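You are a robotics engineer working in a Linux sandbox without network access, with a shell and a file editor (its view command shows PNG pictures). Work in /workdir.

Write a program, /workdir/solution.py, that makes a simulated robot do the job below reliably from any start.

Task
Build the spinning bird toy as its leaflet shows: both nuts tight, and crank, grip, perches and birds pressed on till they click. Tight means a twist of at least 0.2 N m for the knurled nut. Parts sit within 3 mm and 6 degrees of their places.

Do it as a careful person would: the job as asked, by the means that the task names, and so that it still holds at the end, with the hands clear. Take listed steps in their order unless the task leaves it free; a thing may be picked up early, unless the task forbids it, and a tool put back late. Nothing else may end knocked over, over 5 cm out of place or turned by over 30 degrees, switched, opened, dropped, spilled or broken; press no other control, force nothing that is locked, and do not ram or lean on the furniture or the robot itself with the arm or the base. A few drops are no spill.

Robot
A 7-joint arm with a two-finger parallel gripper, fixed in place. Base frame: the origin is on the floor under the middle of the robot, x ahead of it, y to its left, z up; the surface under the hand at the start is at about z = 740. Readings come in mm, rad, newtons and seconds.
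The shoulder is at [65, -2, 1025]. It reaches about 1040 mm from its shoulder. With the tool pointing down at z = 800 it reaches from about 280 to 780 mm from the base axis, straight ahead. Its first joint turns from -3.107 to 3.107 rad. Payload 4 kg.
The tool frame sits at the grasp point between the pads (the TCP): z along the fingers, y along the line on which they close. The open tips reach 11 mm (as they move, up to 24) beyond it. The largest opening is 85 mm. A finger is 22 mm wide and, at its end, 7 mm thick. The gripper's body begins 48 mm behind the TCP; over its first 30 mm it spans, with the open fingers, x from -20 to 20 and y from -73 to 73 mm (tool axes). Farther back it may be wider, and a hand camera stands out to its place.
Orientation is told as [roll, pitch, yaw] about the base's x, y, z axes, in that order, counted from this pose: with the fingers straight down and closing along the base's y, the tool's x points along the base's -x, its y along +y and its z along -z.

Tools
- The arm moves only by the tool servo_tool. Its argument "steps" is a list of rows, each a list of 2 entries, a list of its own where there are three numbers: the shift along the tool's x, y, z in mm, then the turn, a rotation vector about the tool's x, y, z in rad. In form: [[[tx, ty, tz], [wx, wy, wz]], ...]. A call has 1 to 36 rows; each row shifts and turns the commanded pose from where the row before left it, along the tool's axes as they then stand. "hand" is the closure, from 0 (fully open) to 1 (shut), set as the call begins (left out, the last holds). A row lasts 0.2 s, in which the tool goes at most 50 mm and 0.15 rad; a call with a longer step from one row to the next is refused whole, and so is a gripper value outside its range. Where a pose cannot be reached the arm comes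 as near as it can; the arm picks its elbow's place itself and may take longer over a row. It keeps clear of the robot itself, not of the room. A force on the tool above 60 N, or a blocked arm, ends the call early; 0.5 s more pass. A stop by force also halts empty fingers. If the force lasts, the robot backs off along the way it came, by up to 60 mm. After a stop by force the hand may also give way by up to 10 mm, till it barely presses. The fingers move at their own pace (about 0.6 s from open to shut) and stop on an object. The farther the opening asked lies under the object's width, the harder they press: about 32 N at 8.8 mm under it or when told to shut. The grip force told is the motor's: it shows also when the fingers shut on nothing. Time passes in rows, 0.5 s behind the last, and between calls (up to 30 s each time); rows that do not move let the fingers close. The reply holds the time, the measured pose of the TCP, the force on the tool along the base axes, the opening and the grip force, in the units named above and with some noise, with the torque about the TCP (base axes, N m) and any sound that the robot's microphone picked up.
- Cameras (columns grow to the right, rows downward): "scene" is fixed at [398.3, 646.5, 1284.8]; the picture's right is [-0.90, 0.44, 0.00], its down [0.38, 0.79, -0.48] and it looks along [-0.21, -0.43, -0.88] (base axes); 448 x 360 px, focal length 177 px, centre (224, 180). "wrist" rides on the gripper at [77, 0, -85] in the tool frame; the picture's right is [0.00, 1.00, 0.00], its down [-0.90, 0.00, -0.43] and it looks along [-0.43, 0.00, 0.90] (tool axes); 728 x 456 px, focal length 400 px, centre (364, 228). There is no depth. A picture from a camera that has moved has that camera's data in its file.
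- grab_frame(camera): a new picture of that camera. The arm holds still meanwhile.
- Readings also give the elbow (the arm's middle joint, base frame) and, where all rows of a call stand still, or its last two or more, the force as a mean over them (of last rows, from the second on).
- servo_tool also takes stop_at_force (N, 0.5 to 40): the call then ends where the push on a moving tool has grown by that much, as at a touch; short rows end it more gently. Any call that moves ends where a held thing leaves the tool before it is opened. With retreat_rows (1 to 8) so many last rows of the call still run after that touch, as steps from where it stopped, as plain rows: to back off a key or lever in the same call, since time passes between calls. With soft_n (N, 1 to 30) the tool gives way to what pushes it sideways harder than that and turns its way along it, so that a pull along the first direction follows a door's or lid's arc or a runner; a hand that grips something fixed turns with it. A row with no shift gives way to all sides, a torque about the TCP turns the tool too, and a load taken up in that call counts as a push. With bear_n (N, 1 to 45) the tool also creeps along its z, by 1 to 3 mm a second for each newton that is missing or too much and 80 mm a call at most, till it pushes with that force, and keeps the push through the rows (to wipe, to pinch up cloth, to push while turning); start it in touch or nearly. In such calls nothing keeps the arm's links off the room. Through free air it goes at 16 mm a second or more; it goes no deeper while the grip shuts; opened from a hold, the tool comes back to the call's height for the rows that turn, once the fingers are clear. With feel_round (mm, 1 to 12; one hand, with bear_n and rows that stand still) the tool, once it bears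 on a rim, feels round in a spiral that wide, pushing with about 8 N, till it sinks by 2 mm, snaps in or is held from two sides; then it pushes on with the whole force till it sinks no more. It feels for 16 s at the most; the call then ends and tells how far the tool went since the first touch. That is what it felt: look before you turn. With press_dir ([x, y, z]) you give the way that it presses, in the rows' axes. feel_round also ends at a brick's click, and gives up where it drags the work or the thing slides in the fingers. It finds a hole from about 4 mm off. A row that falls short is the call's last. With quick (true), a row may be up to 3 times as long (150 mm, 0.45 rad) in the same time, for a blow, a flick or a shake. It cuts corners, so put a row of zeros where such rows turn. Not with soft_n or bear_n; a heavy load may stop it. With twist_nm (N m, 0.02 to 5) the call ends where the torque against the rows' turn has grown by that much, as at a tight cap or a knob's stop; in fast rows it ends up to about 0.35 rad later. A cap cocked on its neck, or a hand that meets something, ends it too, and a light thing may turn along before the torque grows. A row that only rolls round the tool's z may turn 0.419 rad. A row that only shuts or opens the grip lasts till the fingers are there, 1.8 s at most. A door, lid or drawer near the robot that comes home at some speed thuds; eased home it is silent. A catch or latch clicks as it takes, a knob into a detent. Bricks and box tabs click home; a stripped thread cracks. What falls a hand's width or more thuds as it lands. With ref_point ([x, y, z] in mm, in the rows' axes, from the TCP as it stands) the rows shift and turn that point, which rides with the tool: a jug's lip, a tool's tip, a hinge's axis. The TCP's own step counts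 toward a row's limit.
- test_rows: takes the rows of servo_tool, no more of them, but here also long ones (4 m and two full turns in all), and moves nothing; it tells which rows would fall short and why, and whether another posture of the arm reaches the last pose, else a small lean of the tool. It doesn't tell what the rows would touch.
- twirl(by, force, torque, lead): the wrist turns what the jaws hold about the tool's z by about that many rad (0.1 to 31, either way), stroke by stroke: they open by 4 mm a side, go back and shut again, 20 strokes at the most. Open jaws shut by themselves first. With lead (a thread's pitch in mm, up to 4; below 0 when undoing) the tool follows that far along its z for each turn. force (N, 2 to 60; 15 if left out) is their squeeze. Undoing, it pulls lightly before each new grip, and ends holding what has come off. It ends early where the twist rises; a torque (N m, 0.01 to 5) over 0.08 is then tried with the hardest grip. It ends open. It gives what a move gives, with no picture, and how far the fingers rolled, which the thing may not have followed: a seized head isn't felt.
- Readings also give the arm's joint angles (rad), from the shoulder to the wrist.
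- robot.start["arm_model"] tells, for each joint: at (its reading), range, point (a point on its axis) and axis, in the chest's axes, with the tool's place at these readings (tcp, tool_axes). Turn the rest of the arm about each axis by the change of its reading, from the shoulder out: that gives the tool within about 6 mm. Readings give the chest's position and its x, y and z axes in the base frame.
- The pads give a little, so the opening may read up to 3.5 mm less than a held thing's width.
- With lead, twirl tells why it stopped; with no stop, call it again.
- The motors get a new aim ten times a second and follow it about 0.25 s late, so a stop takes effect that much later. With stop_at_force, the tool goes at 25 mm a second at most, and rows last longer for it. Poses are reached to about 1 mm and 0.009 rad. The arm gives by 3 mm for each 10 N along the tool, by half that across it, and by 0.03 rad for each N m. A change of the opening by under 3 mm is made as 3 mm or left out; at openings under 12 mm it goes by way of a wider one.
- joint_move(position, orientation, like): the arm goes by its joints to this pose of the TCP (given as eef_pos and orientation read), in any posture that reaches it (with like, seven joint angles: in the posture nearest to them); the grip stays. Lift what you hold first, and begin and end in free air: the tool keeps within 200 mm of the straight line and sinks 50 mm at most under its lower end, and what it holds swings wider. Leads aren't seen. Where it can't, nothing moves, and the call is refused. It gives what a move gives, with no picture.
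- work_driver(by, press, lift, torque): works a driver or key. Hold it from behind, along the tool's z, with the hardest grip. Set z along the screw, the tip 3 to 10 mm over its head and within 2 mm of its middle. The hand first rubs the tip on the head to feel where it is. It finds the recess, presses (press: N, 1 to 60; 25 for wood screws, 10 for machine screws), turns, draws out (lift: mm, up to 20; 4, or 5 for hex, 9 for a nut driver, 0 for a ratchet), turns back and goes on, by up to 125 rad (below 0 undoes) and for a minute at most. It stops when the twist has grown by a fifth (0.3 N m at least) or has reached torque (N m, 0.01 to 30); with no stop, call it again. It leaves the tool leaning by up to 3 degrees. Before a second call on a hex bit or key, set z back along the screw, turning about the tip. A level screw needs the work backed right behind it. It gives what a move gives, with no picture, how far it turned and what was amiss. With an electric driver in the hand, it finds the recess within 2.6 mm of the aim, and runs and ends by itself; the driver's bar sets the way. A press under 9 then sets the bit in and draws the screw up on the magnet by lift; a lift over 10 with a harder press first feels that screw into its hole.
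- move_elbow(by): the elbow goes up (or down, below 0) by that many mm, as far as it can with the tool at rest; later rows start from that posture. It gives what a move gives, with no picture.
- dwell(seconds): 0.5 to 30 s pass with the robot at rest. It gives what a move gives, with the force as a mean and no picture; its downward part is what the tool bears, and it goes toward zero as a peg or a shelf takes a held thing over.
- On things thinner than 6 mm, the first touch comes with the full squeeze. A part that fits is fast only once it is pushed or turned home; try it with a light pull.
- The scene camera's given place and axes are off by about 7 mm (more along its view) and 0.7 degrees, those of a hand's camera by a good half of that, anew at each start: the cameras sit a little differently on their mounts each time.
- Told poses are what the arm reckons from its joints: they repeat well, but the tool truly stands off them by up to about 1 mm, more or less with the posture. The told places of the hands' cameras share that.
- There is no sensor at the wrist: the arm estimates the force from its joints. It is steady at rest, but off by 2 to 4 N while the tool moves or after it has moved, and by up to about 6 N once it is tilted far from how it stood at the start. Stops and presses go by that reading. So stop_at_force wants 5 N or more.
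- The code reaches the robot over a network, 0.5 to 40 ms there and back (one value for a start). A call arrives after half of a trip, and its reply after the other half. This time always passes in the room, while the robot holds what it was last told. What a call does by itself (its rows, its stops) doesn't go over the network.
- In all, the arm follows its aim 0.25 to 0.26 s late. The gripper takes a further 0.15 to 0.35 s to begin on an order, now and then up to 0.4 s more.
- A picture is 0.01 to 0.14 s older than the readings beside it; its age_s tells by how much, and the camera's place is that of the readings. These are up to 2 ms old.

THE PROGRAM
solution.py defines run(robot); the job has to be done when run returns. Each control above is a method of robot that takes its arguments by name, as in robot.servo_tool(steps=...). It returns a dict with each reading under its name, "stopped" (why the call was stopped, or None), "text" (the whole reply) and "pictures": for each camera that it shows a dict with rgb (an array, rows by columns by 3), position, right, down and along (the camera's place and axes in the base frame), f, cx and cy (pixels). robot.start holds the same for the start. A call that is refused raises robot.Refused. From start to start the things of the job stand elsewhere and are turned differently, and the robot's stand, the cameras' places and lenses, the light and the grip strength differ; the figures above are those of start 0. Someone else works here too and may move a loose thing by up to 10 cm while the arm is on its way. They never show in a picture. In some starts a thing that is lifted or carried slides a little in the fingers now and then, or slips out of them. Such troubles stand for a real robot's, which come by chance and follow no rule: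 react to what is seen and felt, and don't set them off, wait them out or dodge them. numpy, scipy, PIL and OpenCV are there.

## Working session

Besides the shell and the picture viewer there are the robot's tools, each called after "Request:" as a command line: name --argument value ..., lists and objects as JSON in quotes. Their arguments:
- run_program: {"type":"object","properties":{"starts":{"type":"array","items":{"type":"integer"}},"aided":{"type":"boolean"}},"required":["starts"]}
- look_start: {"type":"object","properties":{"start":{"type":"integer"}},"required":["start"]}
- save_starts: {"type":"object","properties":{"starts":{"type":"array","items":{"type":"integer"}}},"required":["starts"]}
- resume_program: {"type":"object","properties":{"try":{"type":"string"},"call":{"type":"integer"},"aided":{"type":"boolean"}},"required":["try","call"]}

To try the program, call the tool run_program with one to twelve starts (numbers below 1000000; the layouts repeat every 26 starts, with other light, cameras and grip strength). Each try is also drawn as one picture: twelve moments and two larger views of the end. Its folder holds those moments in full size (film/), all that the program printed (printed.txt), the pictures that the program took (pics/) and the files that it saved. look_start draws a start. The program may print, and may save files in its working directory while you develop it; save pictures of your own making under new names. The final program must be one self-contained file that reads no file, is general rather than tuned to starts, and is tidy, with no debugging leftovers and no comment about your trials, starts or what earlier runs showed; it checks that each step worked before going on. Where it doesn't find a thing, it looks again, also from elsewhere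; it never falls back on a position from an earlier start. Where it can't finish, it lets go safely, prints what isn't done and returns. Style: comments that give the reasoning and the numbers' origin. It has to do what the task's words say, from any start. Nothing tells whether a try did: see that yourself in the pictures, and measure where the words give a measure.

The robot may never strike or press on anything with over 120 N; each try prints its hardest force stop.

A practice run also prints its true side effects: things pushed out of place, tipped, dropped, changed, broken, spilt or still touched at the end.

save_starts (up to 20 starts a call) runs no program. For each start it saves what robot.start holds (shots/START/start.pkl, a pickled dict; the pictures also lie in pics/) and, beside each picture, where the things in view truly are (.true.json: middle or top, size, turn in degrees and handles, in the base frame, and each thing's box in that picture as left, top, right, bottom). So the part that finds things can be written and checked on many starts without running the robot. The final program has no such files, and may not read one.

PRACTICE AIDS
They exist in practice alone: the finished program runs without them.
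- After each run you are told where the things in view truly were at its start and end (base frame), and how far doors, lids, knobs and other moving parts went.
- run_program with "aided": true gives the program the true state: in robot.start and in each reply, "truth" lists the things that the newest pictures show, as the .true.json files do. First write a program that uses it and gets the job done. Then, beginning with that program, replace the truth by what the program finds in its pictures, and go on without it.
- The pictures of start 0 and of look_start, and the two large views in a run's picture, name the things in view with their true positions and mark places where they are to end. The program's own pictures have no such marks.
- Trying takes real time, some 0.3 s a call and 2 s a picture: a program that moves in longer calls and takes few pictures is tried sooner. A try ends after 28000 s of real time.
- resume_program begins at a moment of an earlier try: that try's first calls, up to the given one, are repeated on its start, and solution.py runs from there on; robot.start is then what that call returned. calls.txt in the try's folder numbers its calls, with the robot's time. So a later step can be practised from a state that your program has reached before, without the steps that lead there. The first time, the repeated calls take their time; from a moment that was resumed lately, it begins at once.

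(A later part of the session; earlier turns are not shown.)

Request:
run_program --starts '[313,314,315,316,317,318,319,320,322,323,325,326]'

```text
start 313: the program ran to its end; ended at 1219 s after 669 calls; force stops 0; side effects: none; picture: runs/025_start313/film.png
truly, at the start (base frame, mm): toy base middle [430.0, 359.0, 778.0], turned -46.0 degrees; green gear middle [165.0, 609.0, 768.0], turned -77.0 degrees; red gear middle [145.0, 432.0, 768.0], turned 143.0 degrees; yellow gear middle [289.0, 742.0, 758.0], turned -94.0 degrees; blue gear middle [329.0, 630.0, 768.0], turned -166.0 degrees; gear bridge middle [337.0, 269.0, 761.0], turned -46.0 degrees; knurled nut middle [247.0, 474.0, 757.0], turned -173.0 degrees; knurled nut middle [273.0, 411.0, 757.0], turned -12.0 degrees; green crank middle [653.0, 291.0, 758.0], turned -43.0 degrees; crank grip middle [732.0, 147.0, 758.0], turned 72.0 degrees; red perch middle [623.0, 254.0, 805.0], turned -46.0 degrees; red bird middle [576.0, 149.0, 759.0], turned -56.0 degrees; yellow perch middle [569.0, 201.0, 787.0], turned -46.0 degrees; yellow bird middle [492.0, 420.0, 759.0], turned -101.0 degrees; blue perch middle [608.0, 32.0, 757.0], turned 78.0 degrees; blue bird middle [648.0, 117.0, 759.0], turned -170.0 degrees
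truly, at the end (base frame, mm): toy base middle [430.0, 359.0, 778.0], turned -46.0 degrees; green gear middle [376.0, 416.0, 790.0], turned -113.0 degrees; red gear middle [415.0, 374.0, 790.0], turned -151.0 degrees; yellow gear middle [449.0, 339.0, 790.0], turned -79.0 degrees; blue gear middle [483.0, 304.0, 790.0], turned 91.0 degrees; gear bridge middle [430.0, 359.0, 789.0], turned -46.0 degrees; knurled nut middle [342.0, 450.0, 800.0], turned 161.0 degrees; knurled nut middle [518.0, 269.0, 800.0], turned -51.0 degrees; green crank middle [372.0, 403.0, 815.0], turned -106.0 degrees; crank grip middle [368.0, 389.0, 832.0], turned -135.0 degrees; red perch middle [415.0, 374.0, 854.0], turned -23.0 degrees; red bird middle [418.0, 377.0, 915.0], turned -137.0 degrees; yellow perch middle [449.0, 339.0, 837.0], turned -30.0 degrees; yellow bird middle [452.0, 342.0, 880.0], turned -135.0 degrees; blue perch middle [483.0, 304.0, 819.0], turned 119.0 degrees; blue bird middle [487.0, 306.0, 845.0], turned -151.0 degrees
Setback: the arm stopped short (stopped in row 10: the held thing left the tool; the commanded pose is now the measured one).
The toy is built: both nuts are tight and every push fit has clicked.

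start 314: the program ran to its end; ended at 1422 s after 809 calls; force stops 0; side effects: none; picture: runs/025_start314/film.png
truly, at the start (base frame, mm): toy base middle [703.0, 246.0, 776.0], turned -130.0 degrees; green gear middle [239.0, 400.0, 768.0], turned 106.0 degrees; red gear middle [483.0, 361.0, 768.0], turned -100.0 degrees; yellow gear middle [431.0, 598.0, 768.0], turned -129.0 degrees; blue gear middle [327.0, 523.0, 768.0], turned -86.0 degrees; gear bridge middle [549.0, 139.0, 761.0], turned -45.0 degrees; knurled nut middle [552.0, 502.0, 751.0], turned 130.0 degrees; knurled nut middle [538.0, 554.0, 747.0], turned 37.0 degrees; green crank middle [445.0, 124.0, 757.0], turned 57.0 degrees; red perch middle [835.0, 128.0, 805.0], turned -45.0 degrees; red bird middle [631.0, -78.0, 751.0], turned -31.0 degrees; yellow perch middle [782.0, 75.0, 787.0], turned -45.0 degrees; yellow bird middle [772.0, -152.0, 759.0], turned -17.0 degrees; blue perch middle [918.0, -19.0, 757.0], turned -85.0 degrees; blue bird middle [557.0, 66.0, 759.0], turned -51.0 degrees
truly, at the end (base frame, mm): toy base middle [678.0, 245.0, 778.0], turned -70.0 degrees; green gear middle [651.0, 319.0, 790.0], turned 86.0 degrees; red gear middle [671.0, 265.0, 790.0], turned -87.0 degrees; yellow gear middle [687.0, 219.0, 790.0], turned -156.0 degrees; blue gear middle [704.0, 173.0, 790.0], turned 149.0 degrees; gear bridge middle [678.0, 245.0, 789.0], turned -70.0 degrees; knurled nut middle [635.0, 364.0, 800.0], turned -26.0 degrees; green crank middle [660.0, 328.0, 815.0], turned 48.0 degrees; crank grip middle [670.0, 339.0, 832.0], turned 125.0 degrees; red perch middle [671.0, 265.0, 854.0], turned -161.0 degrees; red bird middle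 [667.0, 263.0, 915.0], turned 35.0 degrees; yellow perch middle [687.0, 219.0, 837.0], turned -23.0 degrees; yellow bird middle [690.0, 217.0, 880.0], turned 139.0 degrees; blue bird middle [708.0, 172.0, 845.0], turned 170.0 degrees; grey work board middle [609.0, 199.0, 751.0], turned -45.0 degrees; bird toy leaflet middle [872.0, 455.0, 873.0], turned -45.0 degrees
Setback: the yellow bird is no longer where it was.
The toy is built: both nuts are tight and every push fit has clicked.

start 315: the program ran to its end; ended at 1197 s after 656 calls; force stops 0; side effects: none; picture: runs/025_start315/film.png
truly, at the start (base frame, mm): toy base middle [649.0, 274.0, 778.0], turned 143.0 degrees; green gear middle [180.0, 461.0, 768.0], turned 145.0 degrees; red gear middle [416.0, 343.0, 768.0], turned 129.0 degrees; yellow gear middle [332.0, 445.0, 768.0], turned 68.0 degrees; blue gear middle [402.0, 559.0, 768.0], turned -133.0 degrees; gear bridge middle [479.0, 174.0, 761.0], turned -48.0 degrees; knurled nut middle [479.0, 407.0, 757.0], turned 132.0 degrees; knurled nut middle [543.0, 503.0, 747.0], turned -35.0 degrees; green crank middle [672.0, -157.0, 758.0], turned 142.0 degrees; crank grip middle [870.0, -11.0, 758.0], turned -144.0 degrees; red perch middle [764.0, 149.0, 805.0], turned -48.0 degrees; red bird middle [658.0, 69.0, 759.0], turned 176.0 degrees; yellow perch middle [708.0, 99.0, 787.0], turned -48.0 degrees; yellow bird middle [820.0, 160.0, 759.0], turned -101.0 degrees; blue perch middle [627.0, 109.0, 757.0], turned -164.0 degrees; blue bird middle [584.0, 133.0, 759.0], turned 173.0 degrees
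truly, at the end (base frame, mm): toy base middle [621.0, 278.0, 778.0], turned 128.0 degrees; green gear middle [669.0, 216.0, 790.0], turned 82.0 degrees; red gear middle [634.0, 262.0, 790.0], turned 23.0 degrees; yellow gear middle [604.0, 300.0, 790.0], turned 8.0 degrees; blue gear middle [574.0, 339.0, 790.0], turned 144.0 degrees; gear bridge middle [621.0, 278.0, 789.0], turned 128.0 degrees; knurled nut middle [698.0, 179.0, 800.0], turned 170.0 degrees; knurled nut middle [543.0, 377.0, 800.0], turned 139.0 degrees; green crank middle [656.0, 218.0, 815.0], turned 172.0 degrees; crank grip middle [642.0, 220.0, 832.0], turned 123.0 degrees; red perch middle [634.0, 262.0, 854.0], turned -67.0 degrees; red bird middle [631.0, 259.0, 915.0], turned 37.0 degrees; yellow perch middle [604.0, 300.0, 837.0], turned -11.0 degrees; yellow bird middle [601.0, 298.0, 880.0], turned 37.0 degrees; blue perch middle [574.0, 339.0, 819.0], turned 143.0 degrees; blue bird middle [570.0, 336.0, 845.0], turned 37.0 degrees
The toy is built: both nuts are tight and every push fit has clicked.

start 316: the program ran to its end; ended at 1154 s after 592 calls; force stops 0; side effects: none; picture: runs/025_start316/film.png
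truly, at the start (base frame, mm): toy base middle [554.0, 324.0, 778.0], turned 153.0 degrees; green gear middle [363.0, 449.0, 768.0], turned 105.0 degrees; red gear middle [248.0, 322.0, 768.0], turned -57.0 degrees; yellow gear middle [222.0, 562.0, 768.0], turned -125.0 degrees; blue gear middle [408.0, 600.0, 764.0], turned -129.0 degrees; gear bridge middle [442.0, 186.0, 761.0], turned -44.0 degrees; knurled nut middle [198.0, 437.0, 757.0], turned -15.0 degrees; knurled nut middle [390.0, 303.0, 757.0], turned -91.0 degrees; green crank middle [781.0, -7.0, 758.0], turned 98.0 degrees; red perch middle [729.0, 179.0, 805.0], turned -44.0 degrees; red bird middle [586.0, 15.0, 759.0], turned 14.0 degrees; yellow perch middle [676.0, 125.0, 787.0], turned -44.0 degrees; yellow bird middle [823.0, 120.0, 759.0], turned -104.0 degrees; blue perch middle [663.0, 91.0, 757.0], turned 15.0 degrees; blue bird middle [866.0, 39.0, 759.0], turned -57.0 degrees
truly, at the end (base frame, mm): toy base middle [554.0, 324.0, 778.0], turned 153.0 degrees; green gear middle [623.0, 288.0, 790.0], turned 64.0 degrees; red gear middle [573.0, 315.0, 790.0], turned -132.0 degrees; yellow gear middle [530.0, 337.0, 790.0], turned 153.0 degrees; blue gear middle [487.0, 359.0, 790.0], turned -132.0 degrees; gear bridge middle [555.0, 324.0, 789.0], turned 153.0 degrees; knurled nut middle [442.0, 382.0, 800.0], turned -54.0 degrees; knurled nut middle [667.0, 267.0, 800.0], turned -161.0 degrees; green crank middle [634.0, 295.0, 815.0], turned 33.0 degrees; crank grip middle [647.0, 304.0, 832.0], turned 49.0 degrees; red perch middle [573.0, 315.0, 854.0], turned -39.0 degrees; red bird middle [570.0, 313.0, 915.0], turned 32.0 degrees; yellow perch middle [530.0, 337.0, 837.0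], turned -57.0 degrees; yellow bird middle [527.0, 335.0, 880.0], turned 33.0 degrees; blue bird middle [484.0, 356.0, 845.0], turned 47.0 degrees; grey work board middle [502.0, 247.0, 751.0], turned -44.0 degrees
The toy is built: both nuts are tight and every push fit has clicked.

start 317: the program ran to its end; ended at 1184 s after 651 calls; force stops 0; side effects: none; picture: runs/025_start317/film.png
truly, at the start (base frame, mm): toy base middle [603.0, -204.0, 778.0], turned 74.0 degrees; green gear middle [354.0, 29.0, 768.0], turned -140.0 degrees; red gear middle [672.0, 182.0, 758.0], turned 152.0 degrees; yellow gear middle [402.0, 255.0, 765.0], turned -120.0 degrees; blue gear middle [466.0, 1.0, 768.0], turned -146.0 degrees; gear bridge middle [386.0, -190.0, 761.0], turned -90.0 degrees; knurled nut middle [663.0, -14.0, 747.0], turned 94.0 degrees; knurled nut middle [339.0, -89.0, 757.0], turned 25.0 degrees; green crank middle [475.0, -338.0, 758.0], turned 124.0 degrees; crank grip middle [487.0, -285.0, 758.0], turned 64.0 degrees; red perch middle [581.0, -400.0, 805.0], turned -90.0 degrees; red bird middle [525.0, -437.0, 759.0], turned 162.0 degrees; yellow perch middle [506.0, -400.0, 787.0], turned -90.0 degrees; yellow bird middle [646.0, -452.0, 754.0], turned -35.0 degrees; blue perch middle [393.0, -366.0, 757.0], turned -16.0 degrees; blue bird middle [417.0, -559.0, 759.0], turned 92.0 degrees
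truly, at the end (base frame, mm): toy base middle [603.0, -204.0, 778.0], turned 74.0 degrees; green gear middle [581.0, -279.0, 790.0], turned -174.0 degrees; red gear middle [597.0, -224.0, 790.0], turned 59.0 degrees; yellow gear middle [611.0, -177.0, 790.0], turned 104.0 degrees; blue gear middle [625.0, -130.0, 790.0], turned -91.0 degrees; gear bridge middle [603.0, -203.0, 789.0], turned 74.0 degrees; knurled nut middle [639.0, -83.0, 800.0], turned 23.0 degrees; knurled nut middle [568.0, -325.0, 800.0], turned -19.0 degrees; green crank middle [572.0, -269.0, 815.0], turned 133.0 degrees; crank grip middle [562.0, -258.0, 832.0], turned 119.0 degrees; red perch middle [597.0, -224.0, 854.0], turned -51.0 degrees; red bird middle [594.0, -223.0, 915.0], turned -17.0 degrees; yellow perch middle [611.0, -177.0, 837.0], turned -69.0 degrees; yellow bird middle [607.0, -176.0, 880.0], turned -16.0 degrees; blue bird middle [621.0, -129.0, 845.0], turned -17.0 degrees; grey work board middle [471.0, -190.0, 751.0], turned -90.0 degrees
Setback: the yellow gear is no longer where it was.
The toy is built: both nuts are tight and every push fit has clicked.

start 318: the program ran to its end; ended at 1268 s after 731 calls; force stops 0; side effects: none; picture: runs/025_start318/film.png
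truly, at the start (base frame, mm): toy base middle [562.0, 426.0, 778.0], turned -42.0 degrees; green gear middle [186.0, 631.0, 765.0], turned -134.0 degrees; red gear middle [318.0, 531.0, 768.0], turned 134.0 degrees; yellow gear middle [462.0, 642.0, 758.0], turned 159.0 degrees; blue gear middle [377.0, 456.0, 768.0], turned -67.0 degrees; gear bridge middle [427.0, 242.0, 761.0], turned -46.0 degrees; knurled nut middle [292.0, 632.0, 757.0], turned 129.0 degrees; knurled nut middle [113.0, 512.0, 757.0], turned 157.0 degrees; green crank middle [301.0, 272.0, 758.0], turned -17.0 degrees; crank grip middle [492.0, 92.0, 758.0], turned 66.0 degrees; red perch middle [713.0, 225.0, 805.0], turned -46.0 degrees; red bird middle [821.0, 128.0, 759.0], turned 124.0 degrees; yellow perch middle [659.0, 173.0, 787.0], turned -46.0 degrees; yellow bird middle [824.0, 62.0, 759.0], turned -6.0 degrees; blue perch middle [697.0, -62.0, 757.0], turned 85.0 degrees; blue bird middle [692.0, 287.0, 759.0], turned 157.0 degrees
truly, at the end (base frame, mm): toy base middle [562.0, 426.0, 778.0], turned -42.0 degrees; green gear middle [504.0, 478.0, 790.0], turned -175.0 degrees; red gear middle [546.0, 440.0, 790.0], turned 33.0 degrees; yellow gear middle [582.0, 408.0, 790.0], turned -160.0 degrees; blue gear middle [619.0, 375.0, 790.0], turned -148.0 degrees; gear bridge middle [562.0, 426.0, 789.0], turned -42.0 degrees; knurled nut middle [468.0, 510.0, 800.0], turned 47.0 degrees; knurled nut middle [656.0, 342.0, 800.0], turned 98.0 degrees; green crank middle [493.0, 471.0, 815.0], turned -146.0 degrees; crank grip middle [480.0, 462.0, 832.0], turned 154.0 degrees; red perch middle [546.0, 440.0, 854.0], turned -38.0 degrees; red bird middle [544.0, 437.0, 915.0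], turned 64.0 degrees; yellow perch middle [582.0, 408.0, 837.0], turned -74.0 degrees; yellow bird middle [586.0, 409.0, 880.0], turned -162.0 degrees; blue perch middle [619.0, 375.0, 819.0], turned -72.0 degrees; blue bird middle [623.0, 377.0, 845.0], turned -158.0 degrees
Setback: the arm stopped short (stopped in row 4: the held thing left the tool; the commanded pose is now the measured one).
The toy is built: both nuts are tight and every push fit has clicked.

start 319: the program ran to its end; ended at 1337 s after 699 calls; force stops 0; side effects: none; picture: runs/025_start319/film.png
truly, at the start (base frame, mm): toy base middle [541.0, 337.0, 778.0], turned -46.0 degrees; green gear middle [195.0, 630.0, 765.0], turned 103.0 degrees; red gear middle [314.0, 562.0, 768.0], turned 130.0 degrees; yellow gear middle [464.0, 533.0, 768.0], turned -28.0 degrees; blue gear middle [125.0, 519.0, 768.0], turned 162.0 degrees; gear bridge middle [447.0, 247.0, 761.0], turned -46.0 degrees; knurled nut middle [308.0, 410.0, 757.0], turned -60.0 degrees; knurled nut middle [322.0, 667.0, 757.0], turned -95.0 degrees; green crank middle [800.0, 12.0, 758.0], turned 41.0 degrees; crank grip middle [731.0, 91.0, 758.0], turned 177.0 degrees; red perch middle [733.0, 230.0, 805.0], turned -46.0 degrees; red bird middle [667.0, 138.0, 759.0], turned -46.0 degrees; yellow perch middle [679.0, 178.0, 787.0], turned -46.0 degrees; yellow bird middle [670.0, 357.0, 759.0], turned -42.0 degrees; blue perch middle [758.0, 210.0, 757.0], turned -55.0 degrees; blue bird middle [646.0, 59.0, 759.0], turned 74.0 degrees
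truly, at the end (base frame, mm): toy base middle [541.0, 337.0, 778.0], turned -46.0 degrees; green gear middle [487.0, 394.0, 790.0], turned 67.0 degrees; red gear middle [527.0, 353.0, 790.0], turned 29.0 degrees; gear bridge middle [541.0, 337.0, 789.0], turned -47.0 degrees; knurled nut middle [454.0, 428.0, 800.0], turned -168.0 degrees; green crank middle [496.0, 403.0, 815.0], turned 45.0 degrees; crank grip middle [507.0, 413.0, 832.0], turned 118.0 degrees; red perch middle [527.0, 353.0, 854.0], turned -91.0 degrees; red bird middle [524.0, 350.0, 915.0], turned 44.0 degrees; yellow bird middle [563.0, 319.0, 880.0], turned -152.0 degrees; grey work board middle [509.0, 306.0, 751.0], turned -46.0 degrees; bird toy leaflet middle [753.0, 544.0, 873.0], turned -35.0 degrees
The toy is built: both nuts are tight and every push fit has clicked.

start 320: the program ran to its end; ended at 1302 s after 769 calls; force stops 0; side effects: none; picture: runs/025_start320/film.png
truly, at the start (base frame, mm): toy base middle [675.0, 334.0, 778.0], turned -72.0 degrees; green gear middle [248.0, 487.0, 768.0], turned -165.0 degrees; red gear middle [329.0, 341.0, 768.0], turned 50.0 degrees; yellow gear middle [492.0, 588.0, 764.0], turned 104.0 degrees; blue gear middle [395.0, 389.0, 768.0], turned -122.0 degrees; gear bridge middle [497.0, 195.0, 761.0], turned -45.0 degrees; knurled nut middle [464.0, 348.0, 757.0], turned -113.0 degrees; green crank middle [593.0, 183.0, 758.0], turned -146.0 degrees; crank grip middle [839.0, 120.0, 758.0], turned 39.0 degrees; red perch middle [784.0, 184.0, 805.0], turned -45.0 degrees; red bird middle [654.0, -86.0, 756.0], turned 146.0 degrees; yellow perch middle [730.0, 131.0, 787.0], turned -45.0 degrees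; yellow bird middle [585.0, 33.0, 759.0], turned 151.0 degrees; blue bird middle [727.0, -26.0, 759.0], turned -69.0 degrees; grey work board middle [558.0, 255.0, 751.0], turned -45.0 degrees
truly, at the end (base frame, mm): toy base middle [560.0, 379.0, 778.0], turned -56.0 degrees; green gear middle [517.0, 444.0, 790.0], turned 145.0 degrees; red gear middle [549.0, 397.0, 790.0], turned 108.0 degrees; yellow gear middle [576.0, 356.0, 790.0], turned 124.0 degrees; blue gear middle [603.0, 316.0, 790.0], turned -102.0 degrees; gear bridge middle [561.0, 379.0, 789.0], turned -56.0 degrees; knurled nut middle [491.0, 484.0, 800.0], turned -146.0 degrees; knurled nut middle [630.0, 274.0, 800.0], turned -169.0 degrees; green crank middle [523.0, 455.0, 815.0], turned 62.0 degrees; crank grip middle [530.0, 468.0, 832.0], turned 153.0 degrees; red perch middle [549.0, 397.0, 854.0], turned -173.0 degrees; red bird middle [552.0, 399.0, 915.0], turned -147.0 degrees; yellow perch middle [576.0, 356.0, 837.0], turned -29.0 degrees; yellow bird middle [579.0, 357.0, 880.0], turned -161.0 degrees; blue bird middle [607.0, 317.0, 845.0], turned -162.0 degrees; grey work board middle [558.0, 255.0, 751.0], turned -45.0 degrees
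The toy is built: both nuts are tight and every push fit has clicked.

start 322: the program ran to its end; ended at 1545 s after 819 calls; force stops 0; side effects: none; picture: runs/025_start322/film.png
truly, at the start (base frame, mm): toy base middle [570.0, 374.0, 778.0], turned -48.0 degrees; green gear middle [520.0, 644.0, 765.0], turned -163.0 degrees; red gear middle [281.0, 429.0, 768.0], turned 70.0 degrees; yellow gear middle [318.0, 667.0, 768.0], turned -158.0 degrees; blue gear middle [383.0, 477.0, 768.0], turned -50.0 degrees; gear bridge middle [474.0, 287.0, 761.0], turned -48.0 degrees; knurled nut middle [291.0, 580.0, 757.0], turned 26.0 degrees; knurled nut middle [521.0, 541.0, 757.0], turned 56.0 degrees; green crank middle [797.0, 315.0, 753.0], turned 123.0 degrees; red perch middle [759.0, 262.0, 805.0], turned -48.0 degrees; red bird middle [825.0, 106.0, 759.0], turned 118.0 degrees; yellow perch middle [704.0, 211.0, 787.0], turned -48.0 degrees; yellow bird middle [742.0, 36.0, 759.0], turned 144.0 degrees; blue perch middle [607.0, 442.0, 757.0], turned 79.0 degrees; blue bird middle [650.0, 402.0, 759.0], turned 96.0 degrees
truly, at the end (base frame, mm): toy base middle [570.0, 374.0, 778.0], turned -48.0 degrees; green gear middle [519.0, 432.0, 790.0], turned 176.0 degrees; red gear middle [556.0, 390.0, 790.0], turned -3.0 degrees; yellow gear middle [589.0, 353.0, 790.0], turned -167.0 degrees; blue gear middle [621.0, 317.0, 790.0], turned -154.0 degrees; gear bridge middle [571.0, 374.0, 789.0], turned -48.0 degrees; knurled nut middle [486.0, 468.0, 800.0], turned -42.0 degrees; green crank middle [509.0, 423.0, 815.0], turned -139.0 degrees; crank grip middle [497.0, 414.0, 832.0], turned -64.0 degrees; red perch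 middle [556.0, 390.0, 854.0], turned -131.0 degrees; red bird middle [560.0, 392.0, 915.0], turned -151.0 degrees; yellow perch middle [589.0, 353.0, 837.0], turned -24.0 degrees; yellow bird middle [593.0, 355.0, 880.0], turned -153.0 degrees; blue bird middle [625.0, 318.0, 845.0], turned -168.0 degrees; grey work board middle [537.0, 344.0, 751.0], turned -48.0 degrees; bird toy leaflet middle [812.0, 575.0, 873.0], turned -45.0 degrees
Setback: the arm stopped short (stopped in row 4: the held thing left the tool; the commanded pose is now the measured one).
Setback: the arm stopped short (stopped in row 10: the held thing left the tool; the commanded pose is now the measured one).
Setback: the arm stopped short (stopped in row 5: the held thing left the tool; the commanded pose is now the measured one).
The toy is built: both nuts are tight and every push fit has clicked.

start 323: the program ran to its end; ended at 1196 s after 685 calls; force stops 6, the hardest at 76 N; side effects: birds crank on the floor; birds board is still touched; picture: runs/025_start323/film.png
truly, at the start (base frame, mm): toy base middle [513.0, 417.0, 778.0], turned 168.0 degrees; green gear middle [232.0, 432.0, 768.0], turned 168.0 degrees; red gear middle [330.0, 762.0, 763.0], turned 68.0 degrees; yellow gear middle [206.0, 646.0, 768.0], turned 85.0 degrees; blue gear middle [294.0, 568.0, 768.0], turned -44.0 degrees; gear bridge middle [395.0, 291.0, 761.0], turned -47.0 degrees; knurled nut middle [438.0, 671.0, 747.0], turned 83.0 degrees; knurled nut middle [331.0, 483.0, 757.0], turned 10.0 degrees; green crank middle [399.0, 155.0, 754.0], turned -122.0 degrees; crank grip middle [748.0, 48.0, 758.0], turned 93.0 degrees; red perch middle [681.0, 272.0,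 805.0], turned -47.0 degrees; red bird middle [546.0, 46.0, 759.0], turned 46.0 degrees; yellow perch middle [627.0, 221.0, 787.0], turned -47.0 degrees; yellow bird middle [762.0, 215.0, 759.0], turned -88.0 degrees; blue bird middle [720.0, 101.0, 759.0], turned 150.0 degrees; grey work board middle [457.0, 349.0, 751.0], turned -47.0 degrees
truly, at the end (base frame, mm): toy base middle [164.0, 371.0, 776.0], turned -106.0 degrees; green gear middle [185.0, 446.0, 788.0], turned -126.0 degrees; red gear middle [170.0, 391.0, 789.0], turned 118.0 degrees; yellow gear middle [157.0, 345.0, 789.0], turned 77.0 degrees; blue gear middle [144.0, 298.0, 790.0], turned -33.0 degrees; gear bridge middle [164.0, 372.0, 787.0], turned -106.0 degrees; knurled nut middle [130.0, 250.0, 800.0], turned -174.0 degrees; knurled nut middle [199.0, 493.0, 796.0], turned 112.0 degrees; red perch middle [558.0, 289.0, 754.0], turned -62.0 degrees; red bird middle [455.0, -24.0, 759.0], turned 65.0 degrees; yellow perch middle [437.0, 140.0, 758.0], turned -48.0 degrees; yellow bird middle [602.0, 207.0, 759.0], turned -68.0 degrees; blue bird middle [600.0, 86.0, 759.0], turned 170.0 degrees; grey work board middle [269.0, 232.0, 751.0], turned -27.0 degrees
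Setback: the second nut is not on its pin.
Setback: the arm stopped short (stopped in row 5: the held thing left the tool; the commanded pose is now the measured one).
Setback: the arm stopped short (stopped in row 5: the held thing left the tool; the commanded pose is now the measured one).
Setback: the arm stopped short (stopped in row 6: the held thing left the tool; the commanded pose is now the measured one).
Setback: the arm stopped short (stopped in row 6: the held thing left the tool; the commanded pose is now the measured one).
Setback: the arm stopped short (stopped in row 3: the force on the tool passed its limit at 63 N (the readings are from after the stop); the commanded pose is now the measured one).
Setback: the arm stopped short (stopped in row 1: the force on the tool passed its limit at 76 N (the readings are from after the stop); the commanded pose is now the measured one).
Setback: the arm stopped short (stopped in row 1: the force on the tool passed its limit at 68 N (the readings are from after the stop); the commanded pose is now the measured one).
Setback: the arm stopped short (stopped in row 2: the force on the tool passed its limit at 60 N (the readings are from after the stop); the commanded pose is now the measured one).
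Setback: the arm stopped short (stopped in row 1: the force on the tool passed its limit at 76 N (the readings are from after the stop); the commanded pose is now the measured one).
Stopped: 10 attempts at one step have failed.
While getting clear: the arm stopped short (stopped in row 1: the force on the tool passed its limit at 71 N (the readings are from after the stop); the commanded pose is now the measured one).
Not on, not tight or not heard to click: second nut, crank, grip, blue perch, yellow perch, red perch, blue bird, yellow bird, red bird.

start 325: the program ran to its end; ended at 1262 s after 679 calls; force stops 0; side effects: none; picture: runs/025_start325/film.png
truly, at the start (base frame, mm): toy base middle [594.0, -158.0, 778.0], turned 104.0 degrees; green gear middle [626.0, 226.0, 768.0], turned -41.0 degrees; red gear middle [637.0, 121.0, 768.0], turned 78.0 degrees; yellow gear middle [479.0, 199.0, 768.0], turned 163.0 degrees; blue gear middle [395.0, 222.0, 768.0], turned 88.0 degrees; gear bridge middle [392.0, -181.0, 761.0], turned -92.0 degrees; knurled nut middle [455.0, -17.0, 757.0], turned 120.0 degrees; knurled nut middle [467.0, 62.0, 757.0], turned 118.0 degrees; green crank middle [620.0, -507.0, 758.0], turned 127.0 degrees; crank grip middle [669.0, -556.0, 748.0], turned 161.0 degrees; red perch middle [579.0, -398.0, 805.0], turned -92.0 degrees; red bird middle [442.0, -332.0, 759.0], turned 71.0 degrees; yellow perch middle [504.0, -395.0, 787.0], turned -92.0 degrees; yellow bird middle [474.0, -191.0, 759.0], turned 16.0 degrees; blue perch middle [428.0, -433.0, 757.0], turned 35.0 degrees; blue bird middle [312.0, -238.0, 759.0], turned 21.0 degrees
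truly, at the end (base frame, mm): toy base middle [594.0, -158.0, 778.0], turned 105.0 degrees; green gear middle [615.0, -233.0, 790.0], turned -94.0 degrees; red gear middle [600.0, -178.0, 790.0], turned 29.0 degrees; yellow gear middle [588.0, -131.0, 790.0], turned 74.0 degrees; blue gear middle [575.0, -84.0, 790.0], turned 1.0 degrees; gear bridge middle [595.0, -157.0, 789.0], turned 105.0 degrees; knurled nut middle [562.0, -36.0, 800.0], turned 92.0 degrees; green crank middle [602.0, -230.0, 815.0], turned 167.0 degrees; crank grip middle [587.0, -227.0, 832.0], turned 90.0 degrees; red perch middle [600.0, -178.0, 854.0], turned -60.0 degrees; red bird middle [601.0, -182.0, 915.0], turned 104.0 degrees; yellow perch middle [588.0, -131.0, 837.0], turned -75.0 degrees; yellow bird middle [584.0, -130.0, 880.0], turned -16.0 degrees; blue bird middle [572.0, -86.0, 845.0], turned 29.0 degrees; grey work board middle [477.0, -184.0, 751.0], turned -92.0 degrees; bird toy leaflet middle [825.0, -75.0, 873.0], turned -88.0 degrees
truly, parts that move: laundry light switch turns from -7 (shut) to 7 (open) degrees: 7 at the start, 7 to 7 on the way, 7 at the end
Setback: the arm stopped short (stopped in row 10: the held thing left the tool; the commanded pose is now the measured one).
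The toy is built: both nuts are tight and every push fit has clicked.

start 326: the program ran to its end; ended at 1293 s after 691 calls; force stops 0; side effects: none; picture: runs/025_start326/film.png
truly, at the start (base frame, mm): toy base middle [597.0, 301.0, 778.0], turned -36.0 degrees; green gear middle [155.0, 507.0, 768.0], turned 63.0 degrees; red gear middle [267.0, 418.0, 768.0], turned 136.0 degrees; yellow gear middle [419.0, 405.0, 768.0], turned 55.0 degrees; blue gear middle [567.0, 539.0, 758.0], turned 102.0 degrees; gear bridge middle [465.0, 230.0, 761.0], turned -47.0 degrees; knurled nut middle [346.0, 608.0, 757.0], turned -129.0 degrees; knurled nut middle [282.0, 659.0, 751.0], turned 99.0 degrees; green crank middle [494.0, 57.0, 751.0], turned -54.0 degrees; crank grip middle [541.0, 224.0, 758.0], turned 100.0 degrees; red perch middle [751.0, 209.0, 805.0], turned -47.0 degrees; red bird middle [764.0, 1.0, 759.0], turned -74.0 degrees; yellow perch middle [696.0, 158.0, 787.0], turned -47.0 degrees; yellow bird middle [817.0, 239.0, 751.0], turned 138.0 degrees; blue perch middle [648.0, 66.0, 757.0], turned 40.0 degrees; blue bird middle [900.0, 142.0, 755.0], turned 96.0 degrees
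truly, at the end (base frame, mm): toy base middle [597.0, 301.0, 778.0], turned -36.0 degrees; green gear middle [534.0, 347.0, 790.0], turned 9.0 degrees; red gear middle [580.0, 313.0, 790.0], turned 69.0 degrees; yellow gear middle [619.0, 285.0, 790.0], turned 23.0 degrees; blue gear middle [659.0, 257.0, 790.0], turned 40.0 degrees; gear bridge middle [598.0, 301.0, 789.0], turned -36.0 degrees; knurled nut middle [495.0, 375.0, 800.0], turned -172.0 degrees; knurled nut middle [699.0, 228.0, 800.0], turned -70.0 degrees; green crank middle [524.0, 339.0, 815.0], turned -142.0 degrees; crank grip middle [512.0, 329.0, 832.0], turned -110.0 degrees; red perch middle [580.0, 313.0, 854.0], turned 157.0 degrees; red bird middle [584.0, 315.0, 915.0], turned -157.0 degrees; yellow perch middle [619.0, 285.0, 837.0], turned -67.0 degrees; yellow bird middle [623.0, 287.0, 880.0], turned -156.0 degrees; blue perch middle [659.0, 257.0, 819.0], turned -112.0 degrees; blue bird middle [663.0, 257.0, 845.0], turned -174.0 degrees
The toy is built: both nuts are tight and every push fit has clicked.
```

View /workdir/runs/025_start323/film.png

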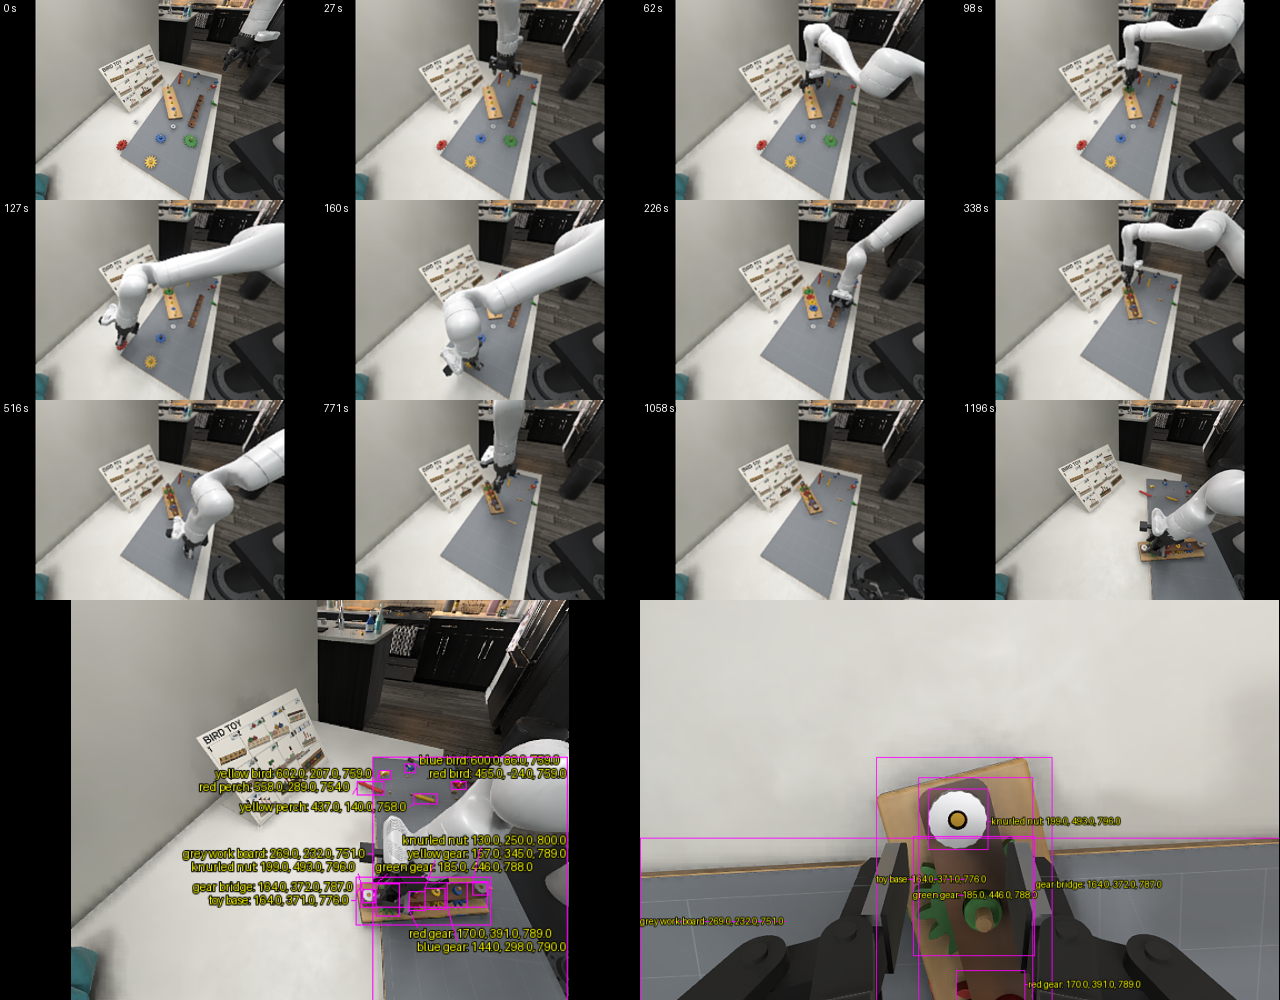

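```bash
cd /workdir; grep -n "twirl" runs/025_start323/calls.txt; awk '$1>405' runs/025_start323/calls.txt | grep -v test_rows | awk '{printf "%s:%s:%s ",$1,$2,substr($4,1,5)}'; ls runs/025_start323/pics | grep png | tail -70 | tr '\n' ' '
```

```text
232:232 337.9 s twirl
234:234 398.6 s twirl
236:236 463.9 s twirl
289:289 604.4 s twirl
291:291 665.0 s twirl
293:293 731.8 s twirl
406:839.0:servo 407:839.0:grab_ 408:840.8:servo 409:840.8:grab_ 411:842.9:servo 412:843.0:grab_ 414:844.6:servo 415:845.7:servo 416:846.8:servo 418:848.3:servo 419:848.3:grab_ 421:851.6:servo 422:851.6:grab_ 424:854.8:servo 425:854.9:grab_ 427:857.8:servo 428:857.9:grab_ 430:860.0:servo 431:860.0:grab_ 433:863.7:servo 434:863.7:grab_ 436:864.9:servo 437:865.0:grab_ 439:866.5:servo 440:866.6:grab_ 442:868.3:servo 443:868.4:grab_ 445:869.8:servo 446:869.8:grab_ 448:874.7:servo 449:874.7:grab_ 451:876.5:servo 452:876.6:grab_ 454:878.0:servo 455:878.0:grab_ 457:879.2:servo 458:879.2:grab_ 459:898.5:servo 460:904.0:joint 462:906.7:servo 463:906.8:grab_ 465:909.2:servo 466:909.2:grab_ 468:916.1:servo 469:916.2:grab_ 470:916.9:servo 471:918.5:servo 472:920.1:servo 473:920.1:grab_ 474:921.5:servo 475:921.5:grab_ 477:924.5:servo 478:924.6:grab_ 480:926.8:servo 481:928.2:servo 482:929.3:servo 484:930.9:servo 485:931.0:grab_ 487:933.0:servo 488:933.0:grab_ 490:937.0:servo 491:937.0:grab_ 493:939.0:servo 494:939.1:grab_ 496:941.1:servo 497:941.1:grab_ 499:947.2:servo 500:947.2:grab_ 502:949.5:servo 503:949.5:grab_ 505:957.2:servo 506:957.3:grab_ 507:958.0:servo 508:959.6:servo 509:961.2:servo 510:961.2:grab_ 511:962.6:servo 512:962.7:grab_ 514:966.2:servo 515:966.2:grab_ 517:968.5:servo 518:969.8:servo 519:971.0:servo 521:972.4:servo 522:972.5:grab_ 524:975.3:servo 525:975.3:grab_ 527:979.4:servo 528:979.4:grab_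 530:986.2:servo 531:986.2:grab_ 533:991.1:servo 534:991.1:grab_ 536:994.8:servo 537:994.8:grab_ 539:996.0:servo 540:996.0:grab_ 542:997.4:servo 543:997.5:grab_ 545:998.7:servo 546:998.7:grab_ 548:1001.1:servo 549:1001.1:grab_ 551:1002.5:servo 552:1002.6:grab_ 554:1004.2:servo 555:1004.2:grab_ 557:1006.2:servo 558:1006.3:grab_ 560:1011.9:servo 561:1012.0:grab_ 562:1045.3:servo 563:1049.4:joint 565:1053.6:servo 566:1053.7:grab_ 568:1056.5:servo 569:1056.6:grab_ 571:1060.8:servo 572:1060.8:grab_ 574:1064.1:servo 575:1064.1:grab_ 577:1068.1:servo 578:1068.2:grab_ 580:1084.7:servo 581:1084.8:grab_ 583:1086.3:servo 584:1086.4:grab_ 586:1087.9:servo 587:1087.9:grab_ 589:1089.3:servo 590:1089.4:grab_ 592:1090.9:servo 593:1091.0:grab_ 595:1092.5:servo 596:1092.6:grab_ 598:1094.7:servo 599:1094.8:grab_ 601:1096.2:servo 602:1096.2:grab_ 604:1097.6:servo 605:1097.6:grab_ 607:1100.0:servo 608:1100.0:grab_ 610:1101.4:servo 611:1101.5:grab_ 613:1102.9:servo 614:1102.9:grab_ 616:1104.3:servo 617:1104.3:grab_ 619:1109.2:servo 620:1109.3:grab_ 622:1111.3:servo 623:1111.3:grab_ 625:1112.8:servo 626:1112.9:grab_ 628:1114.3:servo 629:1114.3:grab_ 631:1115.6:servo 632:1115.7:grab_ 634:1127.2:servo 635:1127.2:grab_ 637:1129.4:servo 638:1129.4:grab_ 640:1162.0:servo 641:1162.0:grab_ 642:1162.9:servo 643:1164.3:servo 644:1165.9:servo 645:1165.9:grab_ 646:1167.3:servo 647:1167.3:grab_ 649:1172.2:servo 650:1172.2:grab_ 651:1174.9:servo 652:1176.0:servo 653:1176.0:grab_ 655:1177.6:servo 656:1177.6:grab_ 657:1178.6:servo 658:1179.7:servo 659:1179.8:grab_ 661:1181.1:servo 662:1181.1:grab_ 663:1182.1:servo 664:1183.2:servo 665:1183.3:grab_ 667:1184.6:servo 668:1185.7:servo 669:1185.7:grab_ 671:1186.9:servo 672:1186.9:grab_ 673:1187.8:servo 674:1189.0:servo 675:1189.0:grab_ 677:1190.2:servo 678:1190.3:grab_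 679:1191.3:servo 680:1192.3:servo 681:1193.4:servo 682:1195.1:servo 685:1196.0:servo 500_wrist.png 506_wrist.png 509_wrist.png 512_wrist.png 516_wrist.png 518_wrist.png 521_wrist.png 528_wrist.png 531_wrist.png 534_wrist.png 537_wrist.png 540_wrist.png 543_wrist.png 546_wrist.png 550_wrist.png 554_wrist.png 556_wrist.png 559_wrist.png 566_wrist.png 569_wrist.png 572_wrist.png 575_wrist.png 578_wrist.png 581_wrist.png 584_wrist.png 587_wrist.png 590_wrist.png 593_wrist.png 596_wrist.png 600_wrist.png 603_wrist.png 606_wrist.png 611_wrist.png 614_wrist.png 618_wrist.png 621_wrist.png 624_wrist.png 627_wrist.png 630_wrist.png 633_wrist.png 636_wrist.png 639_wrist.png 642_wrist.png 645_wrist.png 648_wrist.png 651_wrist.png 654_wrist.png 657_wrist.png 660_wrist.png 663_wrist.png 666_wrist.png 669_wrist.png 672_wrist.png 676_wrist.png 679_wrist.png 682_wrist.png 685_wrist.png 688_wrist.png 692_wrist.png 694_wrist.png 697_wrist.png 701_wrist.png 704_wrist.png 707_wrist.png 710_wrist.png 713_wrist.png 717_wrist.png 720_wrist.png 723_wrist.png 726_wrist.png 
```

```bash
cd /workdir && sed -n 280,345p runs/025_start323/calls.txt | grep -v test_rows | tr '\n' ';'; echo; cat runs/025_start323/pics/300_wrist.json 2>/dev/null | head -30; python3 - <<'EOF'
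import glob,cv2,numpy as np,json
fs=sorted(glob.glob('/workdir/runs/025_start323/pics/*_wrist.png'))
n=[int(f.split('/')[-1][:3]) for f in fs]; print(n)
g=[int(l.split()[0]) for l in open('/workdir/runs/025_start323/calls.txt') if 'grab' in l]
print(len(g),len(n)); k=[i for i,c in enumerate(g) if c>293][0]; print(g[k:k+12],n[k+1:k+13])
ims=[cv2.resize(cv2.imread(f),None,fx=.66,fy=.66) for f in fs[k+1:k+13]]
for im,c in zip(ims,g[k:]): cv2.putText(im,str(c),(5,15),0,.5,(0,255,255))
cv2.imwrite('/workdir/v/s.png',np.vstack([np.hstack(ims[i:i+3]) for i in range(0,12,3)]))
EOF
```

```text
280 516.0 s servo_tool;281 516.0 s grab_frame;283 519.9 s servo_tool;284 519.9 s grab_frame;285 521.0 s servo_tool;286 522.4 s servo_tool;287 523.6 s servo_tool;288 540.7 s servo_tool;289 604.4 s twirl;290 605.5 s servo_tool;291 665.0 s twirl;292 666.1 s servo_tool;293 731.8 s twirl;294 732.5 s servo_tool;295 733.6 s servo_tool;297 735.2 s servo_tool;298 735.3 s grab_frame;300 739.4 s servo_tool;301 739.4 s grab_frame;302 740.8 s servo_tool;303 741.9 s servo_tool;305 743.5 s servo_tool;306 743.6 s grab_frame;308 746.2 s servo_tool;309 746.2 s grab_frame;311 753.5 s servo_tool;312 753.6 s grab_frame;313 754.4 s servo_tool;314 755.9 s servo_tool;315 757.5 s servo_tool;316 757.5 s grab_frame;317 759.3 s servo_tool;318 759.4 s grab_frame;320 761.5 s servo_tool;321 761.5 s grab_frame;323 763.0 s servo_tool;324 764.1 s servo_tool;325 765.3 s servo_tool;327 768.1 s servo_tool;328 768.1 s grab_frame;330 770.6 s servo_tool;331 770.6 s grab_frame;333 773.4 s servo_tool;334 773.4 s grab_frame;336 776.4 s servo_tool;337 776.4 s grab_frame;339 779.0 s servo_tool;340 779.0 s grab_frame;342 787.9 s servo_tool;343 787.9 s grab_frame;345 789.3 s servo_tool;
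[0, 5, 8, 11, 15, 19, 22, 25, 28, 32, 35, 38, 42, 46, 50, 53, 57, 60, 64, 67, 72, 75, 79, 82, 86, 91, 93, 97, 105, 108, 115, 118, 122, 126, 128, 132, 140, 143, 146, 150, 153, 158, 160, 163, 171, 174, 178, 181, 184, 189, 191, 194, 202, 205, 208, 212, 215, 218, 223, 225, 228, 236, 239, 242, 246, 249, 253, 256, 259, 275, 278, 281, 284, 288, 292, 294, 297, 304, 307, 310, 314, 317, 320, 337, 340, 345, 348, 351, 355, 357, 360, 367, 371, 374, 377, 380, 383, 386, 389, 392, 395, 398, 401, 404, 407, 410, 413, 416, 419, 422, 425, 429, 432, 435, 438, 441, 444, 448, 450, 453, 460, 463, 467, 470, 473, 476, 479, 482, 485, 488, 491, 494, 497, 500, 506, 509, 512, 516, 518, 521, 528, 531, 534, 537, 540, 543, 546, 550, 554, 556, 559, 566, 569, 572, 575, 578, 581, 584, 587, 590, 593, 596, 600, 603, 606, 611, 614, 618, 621, 624, 627, 630, 633, 636, 639, 642, 645, 648, 651, 654, 657, 660, 663, 666, 669, 672, 676, 679, 682, 685, 688, 692, 694, 697, 701, 704, 707, 710, 713, 717, 720, 723, 726]
202 203
[298, 301, 306, 309, 312, 316, 318, 321, 328, 331, 334, 337] [337, 340, 345, 348, 351, 355, 357, 360, 367, 371, 374, 377]
```

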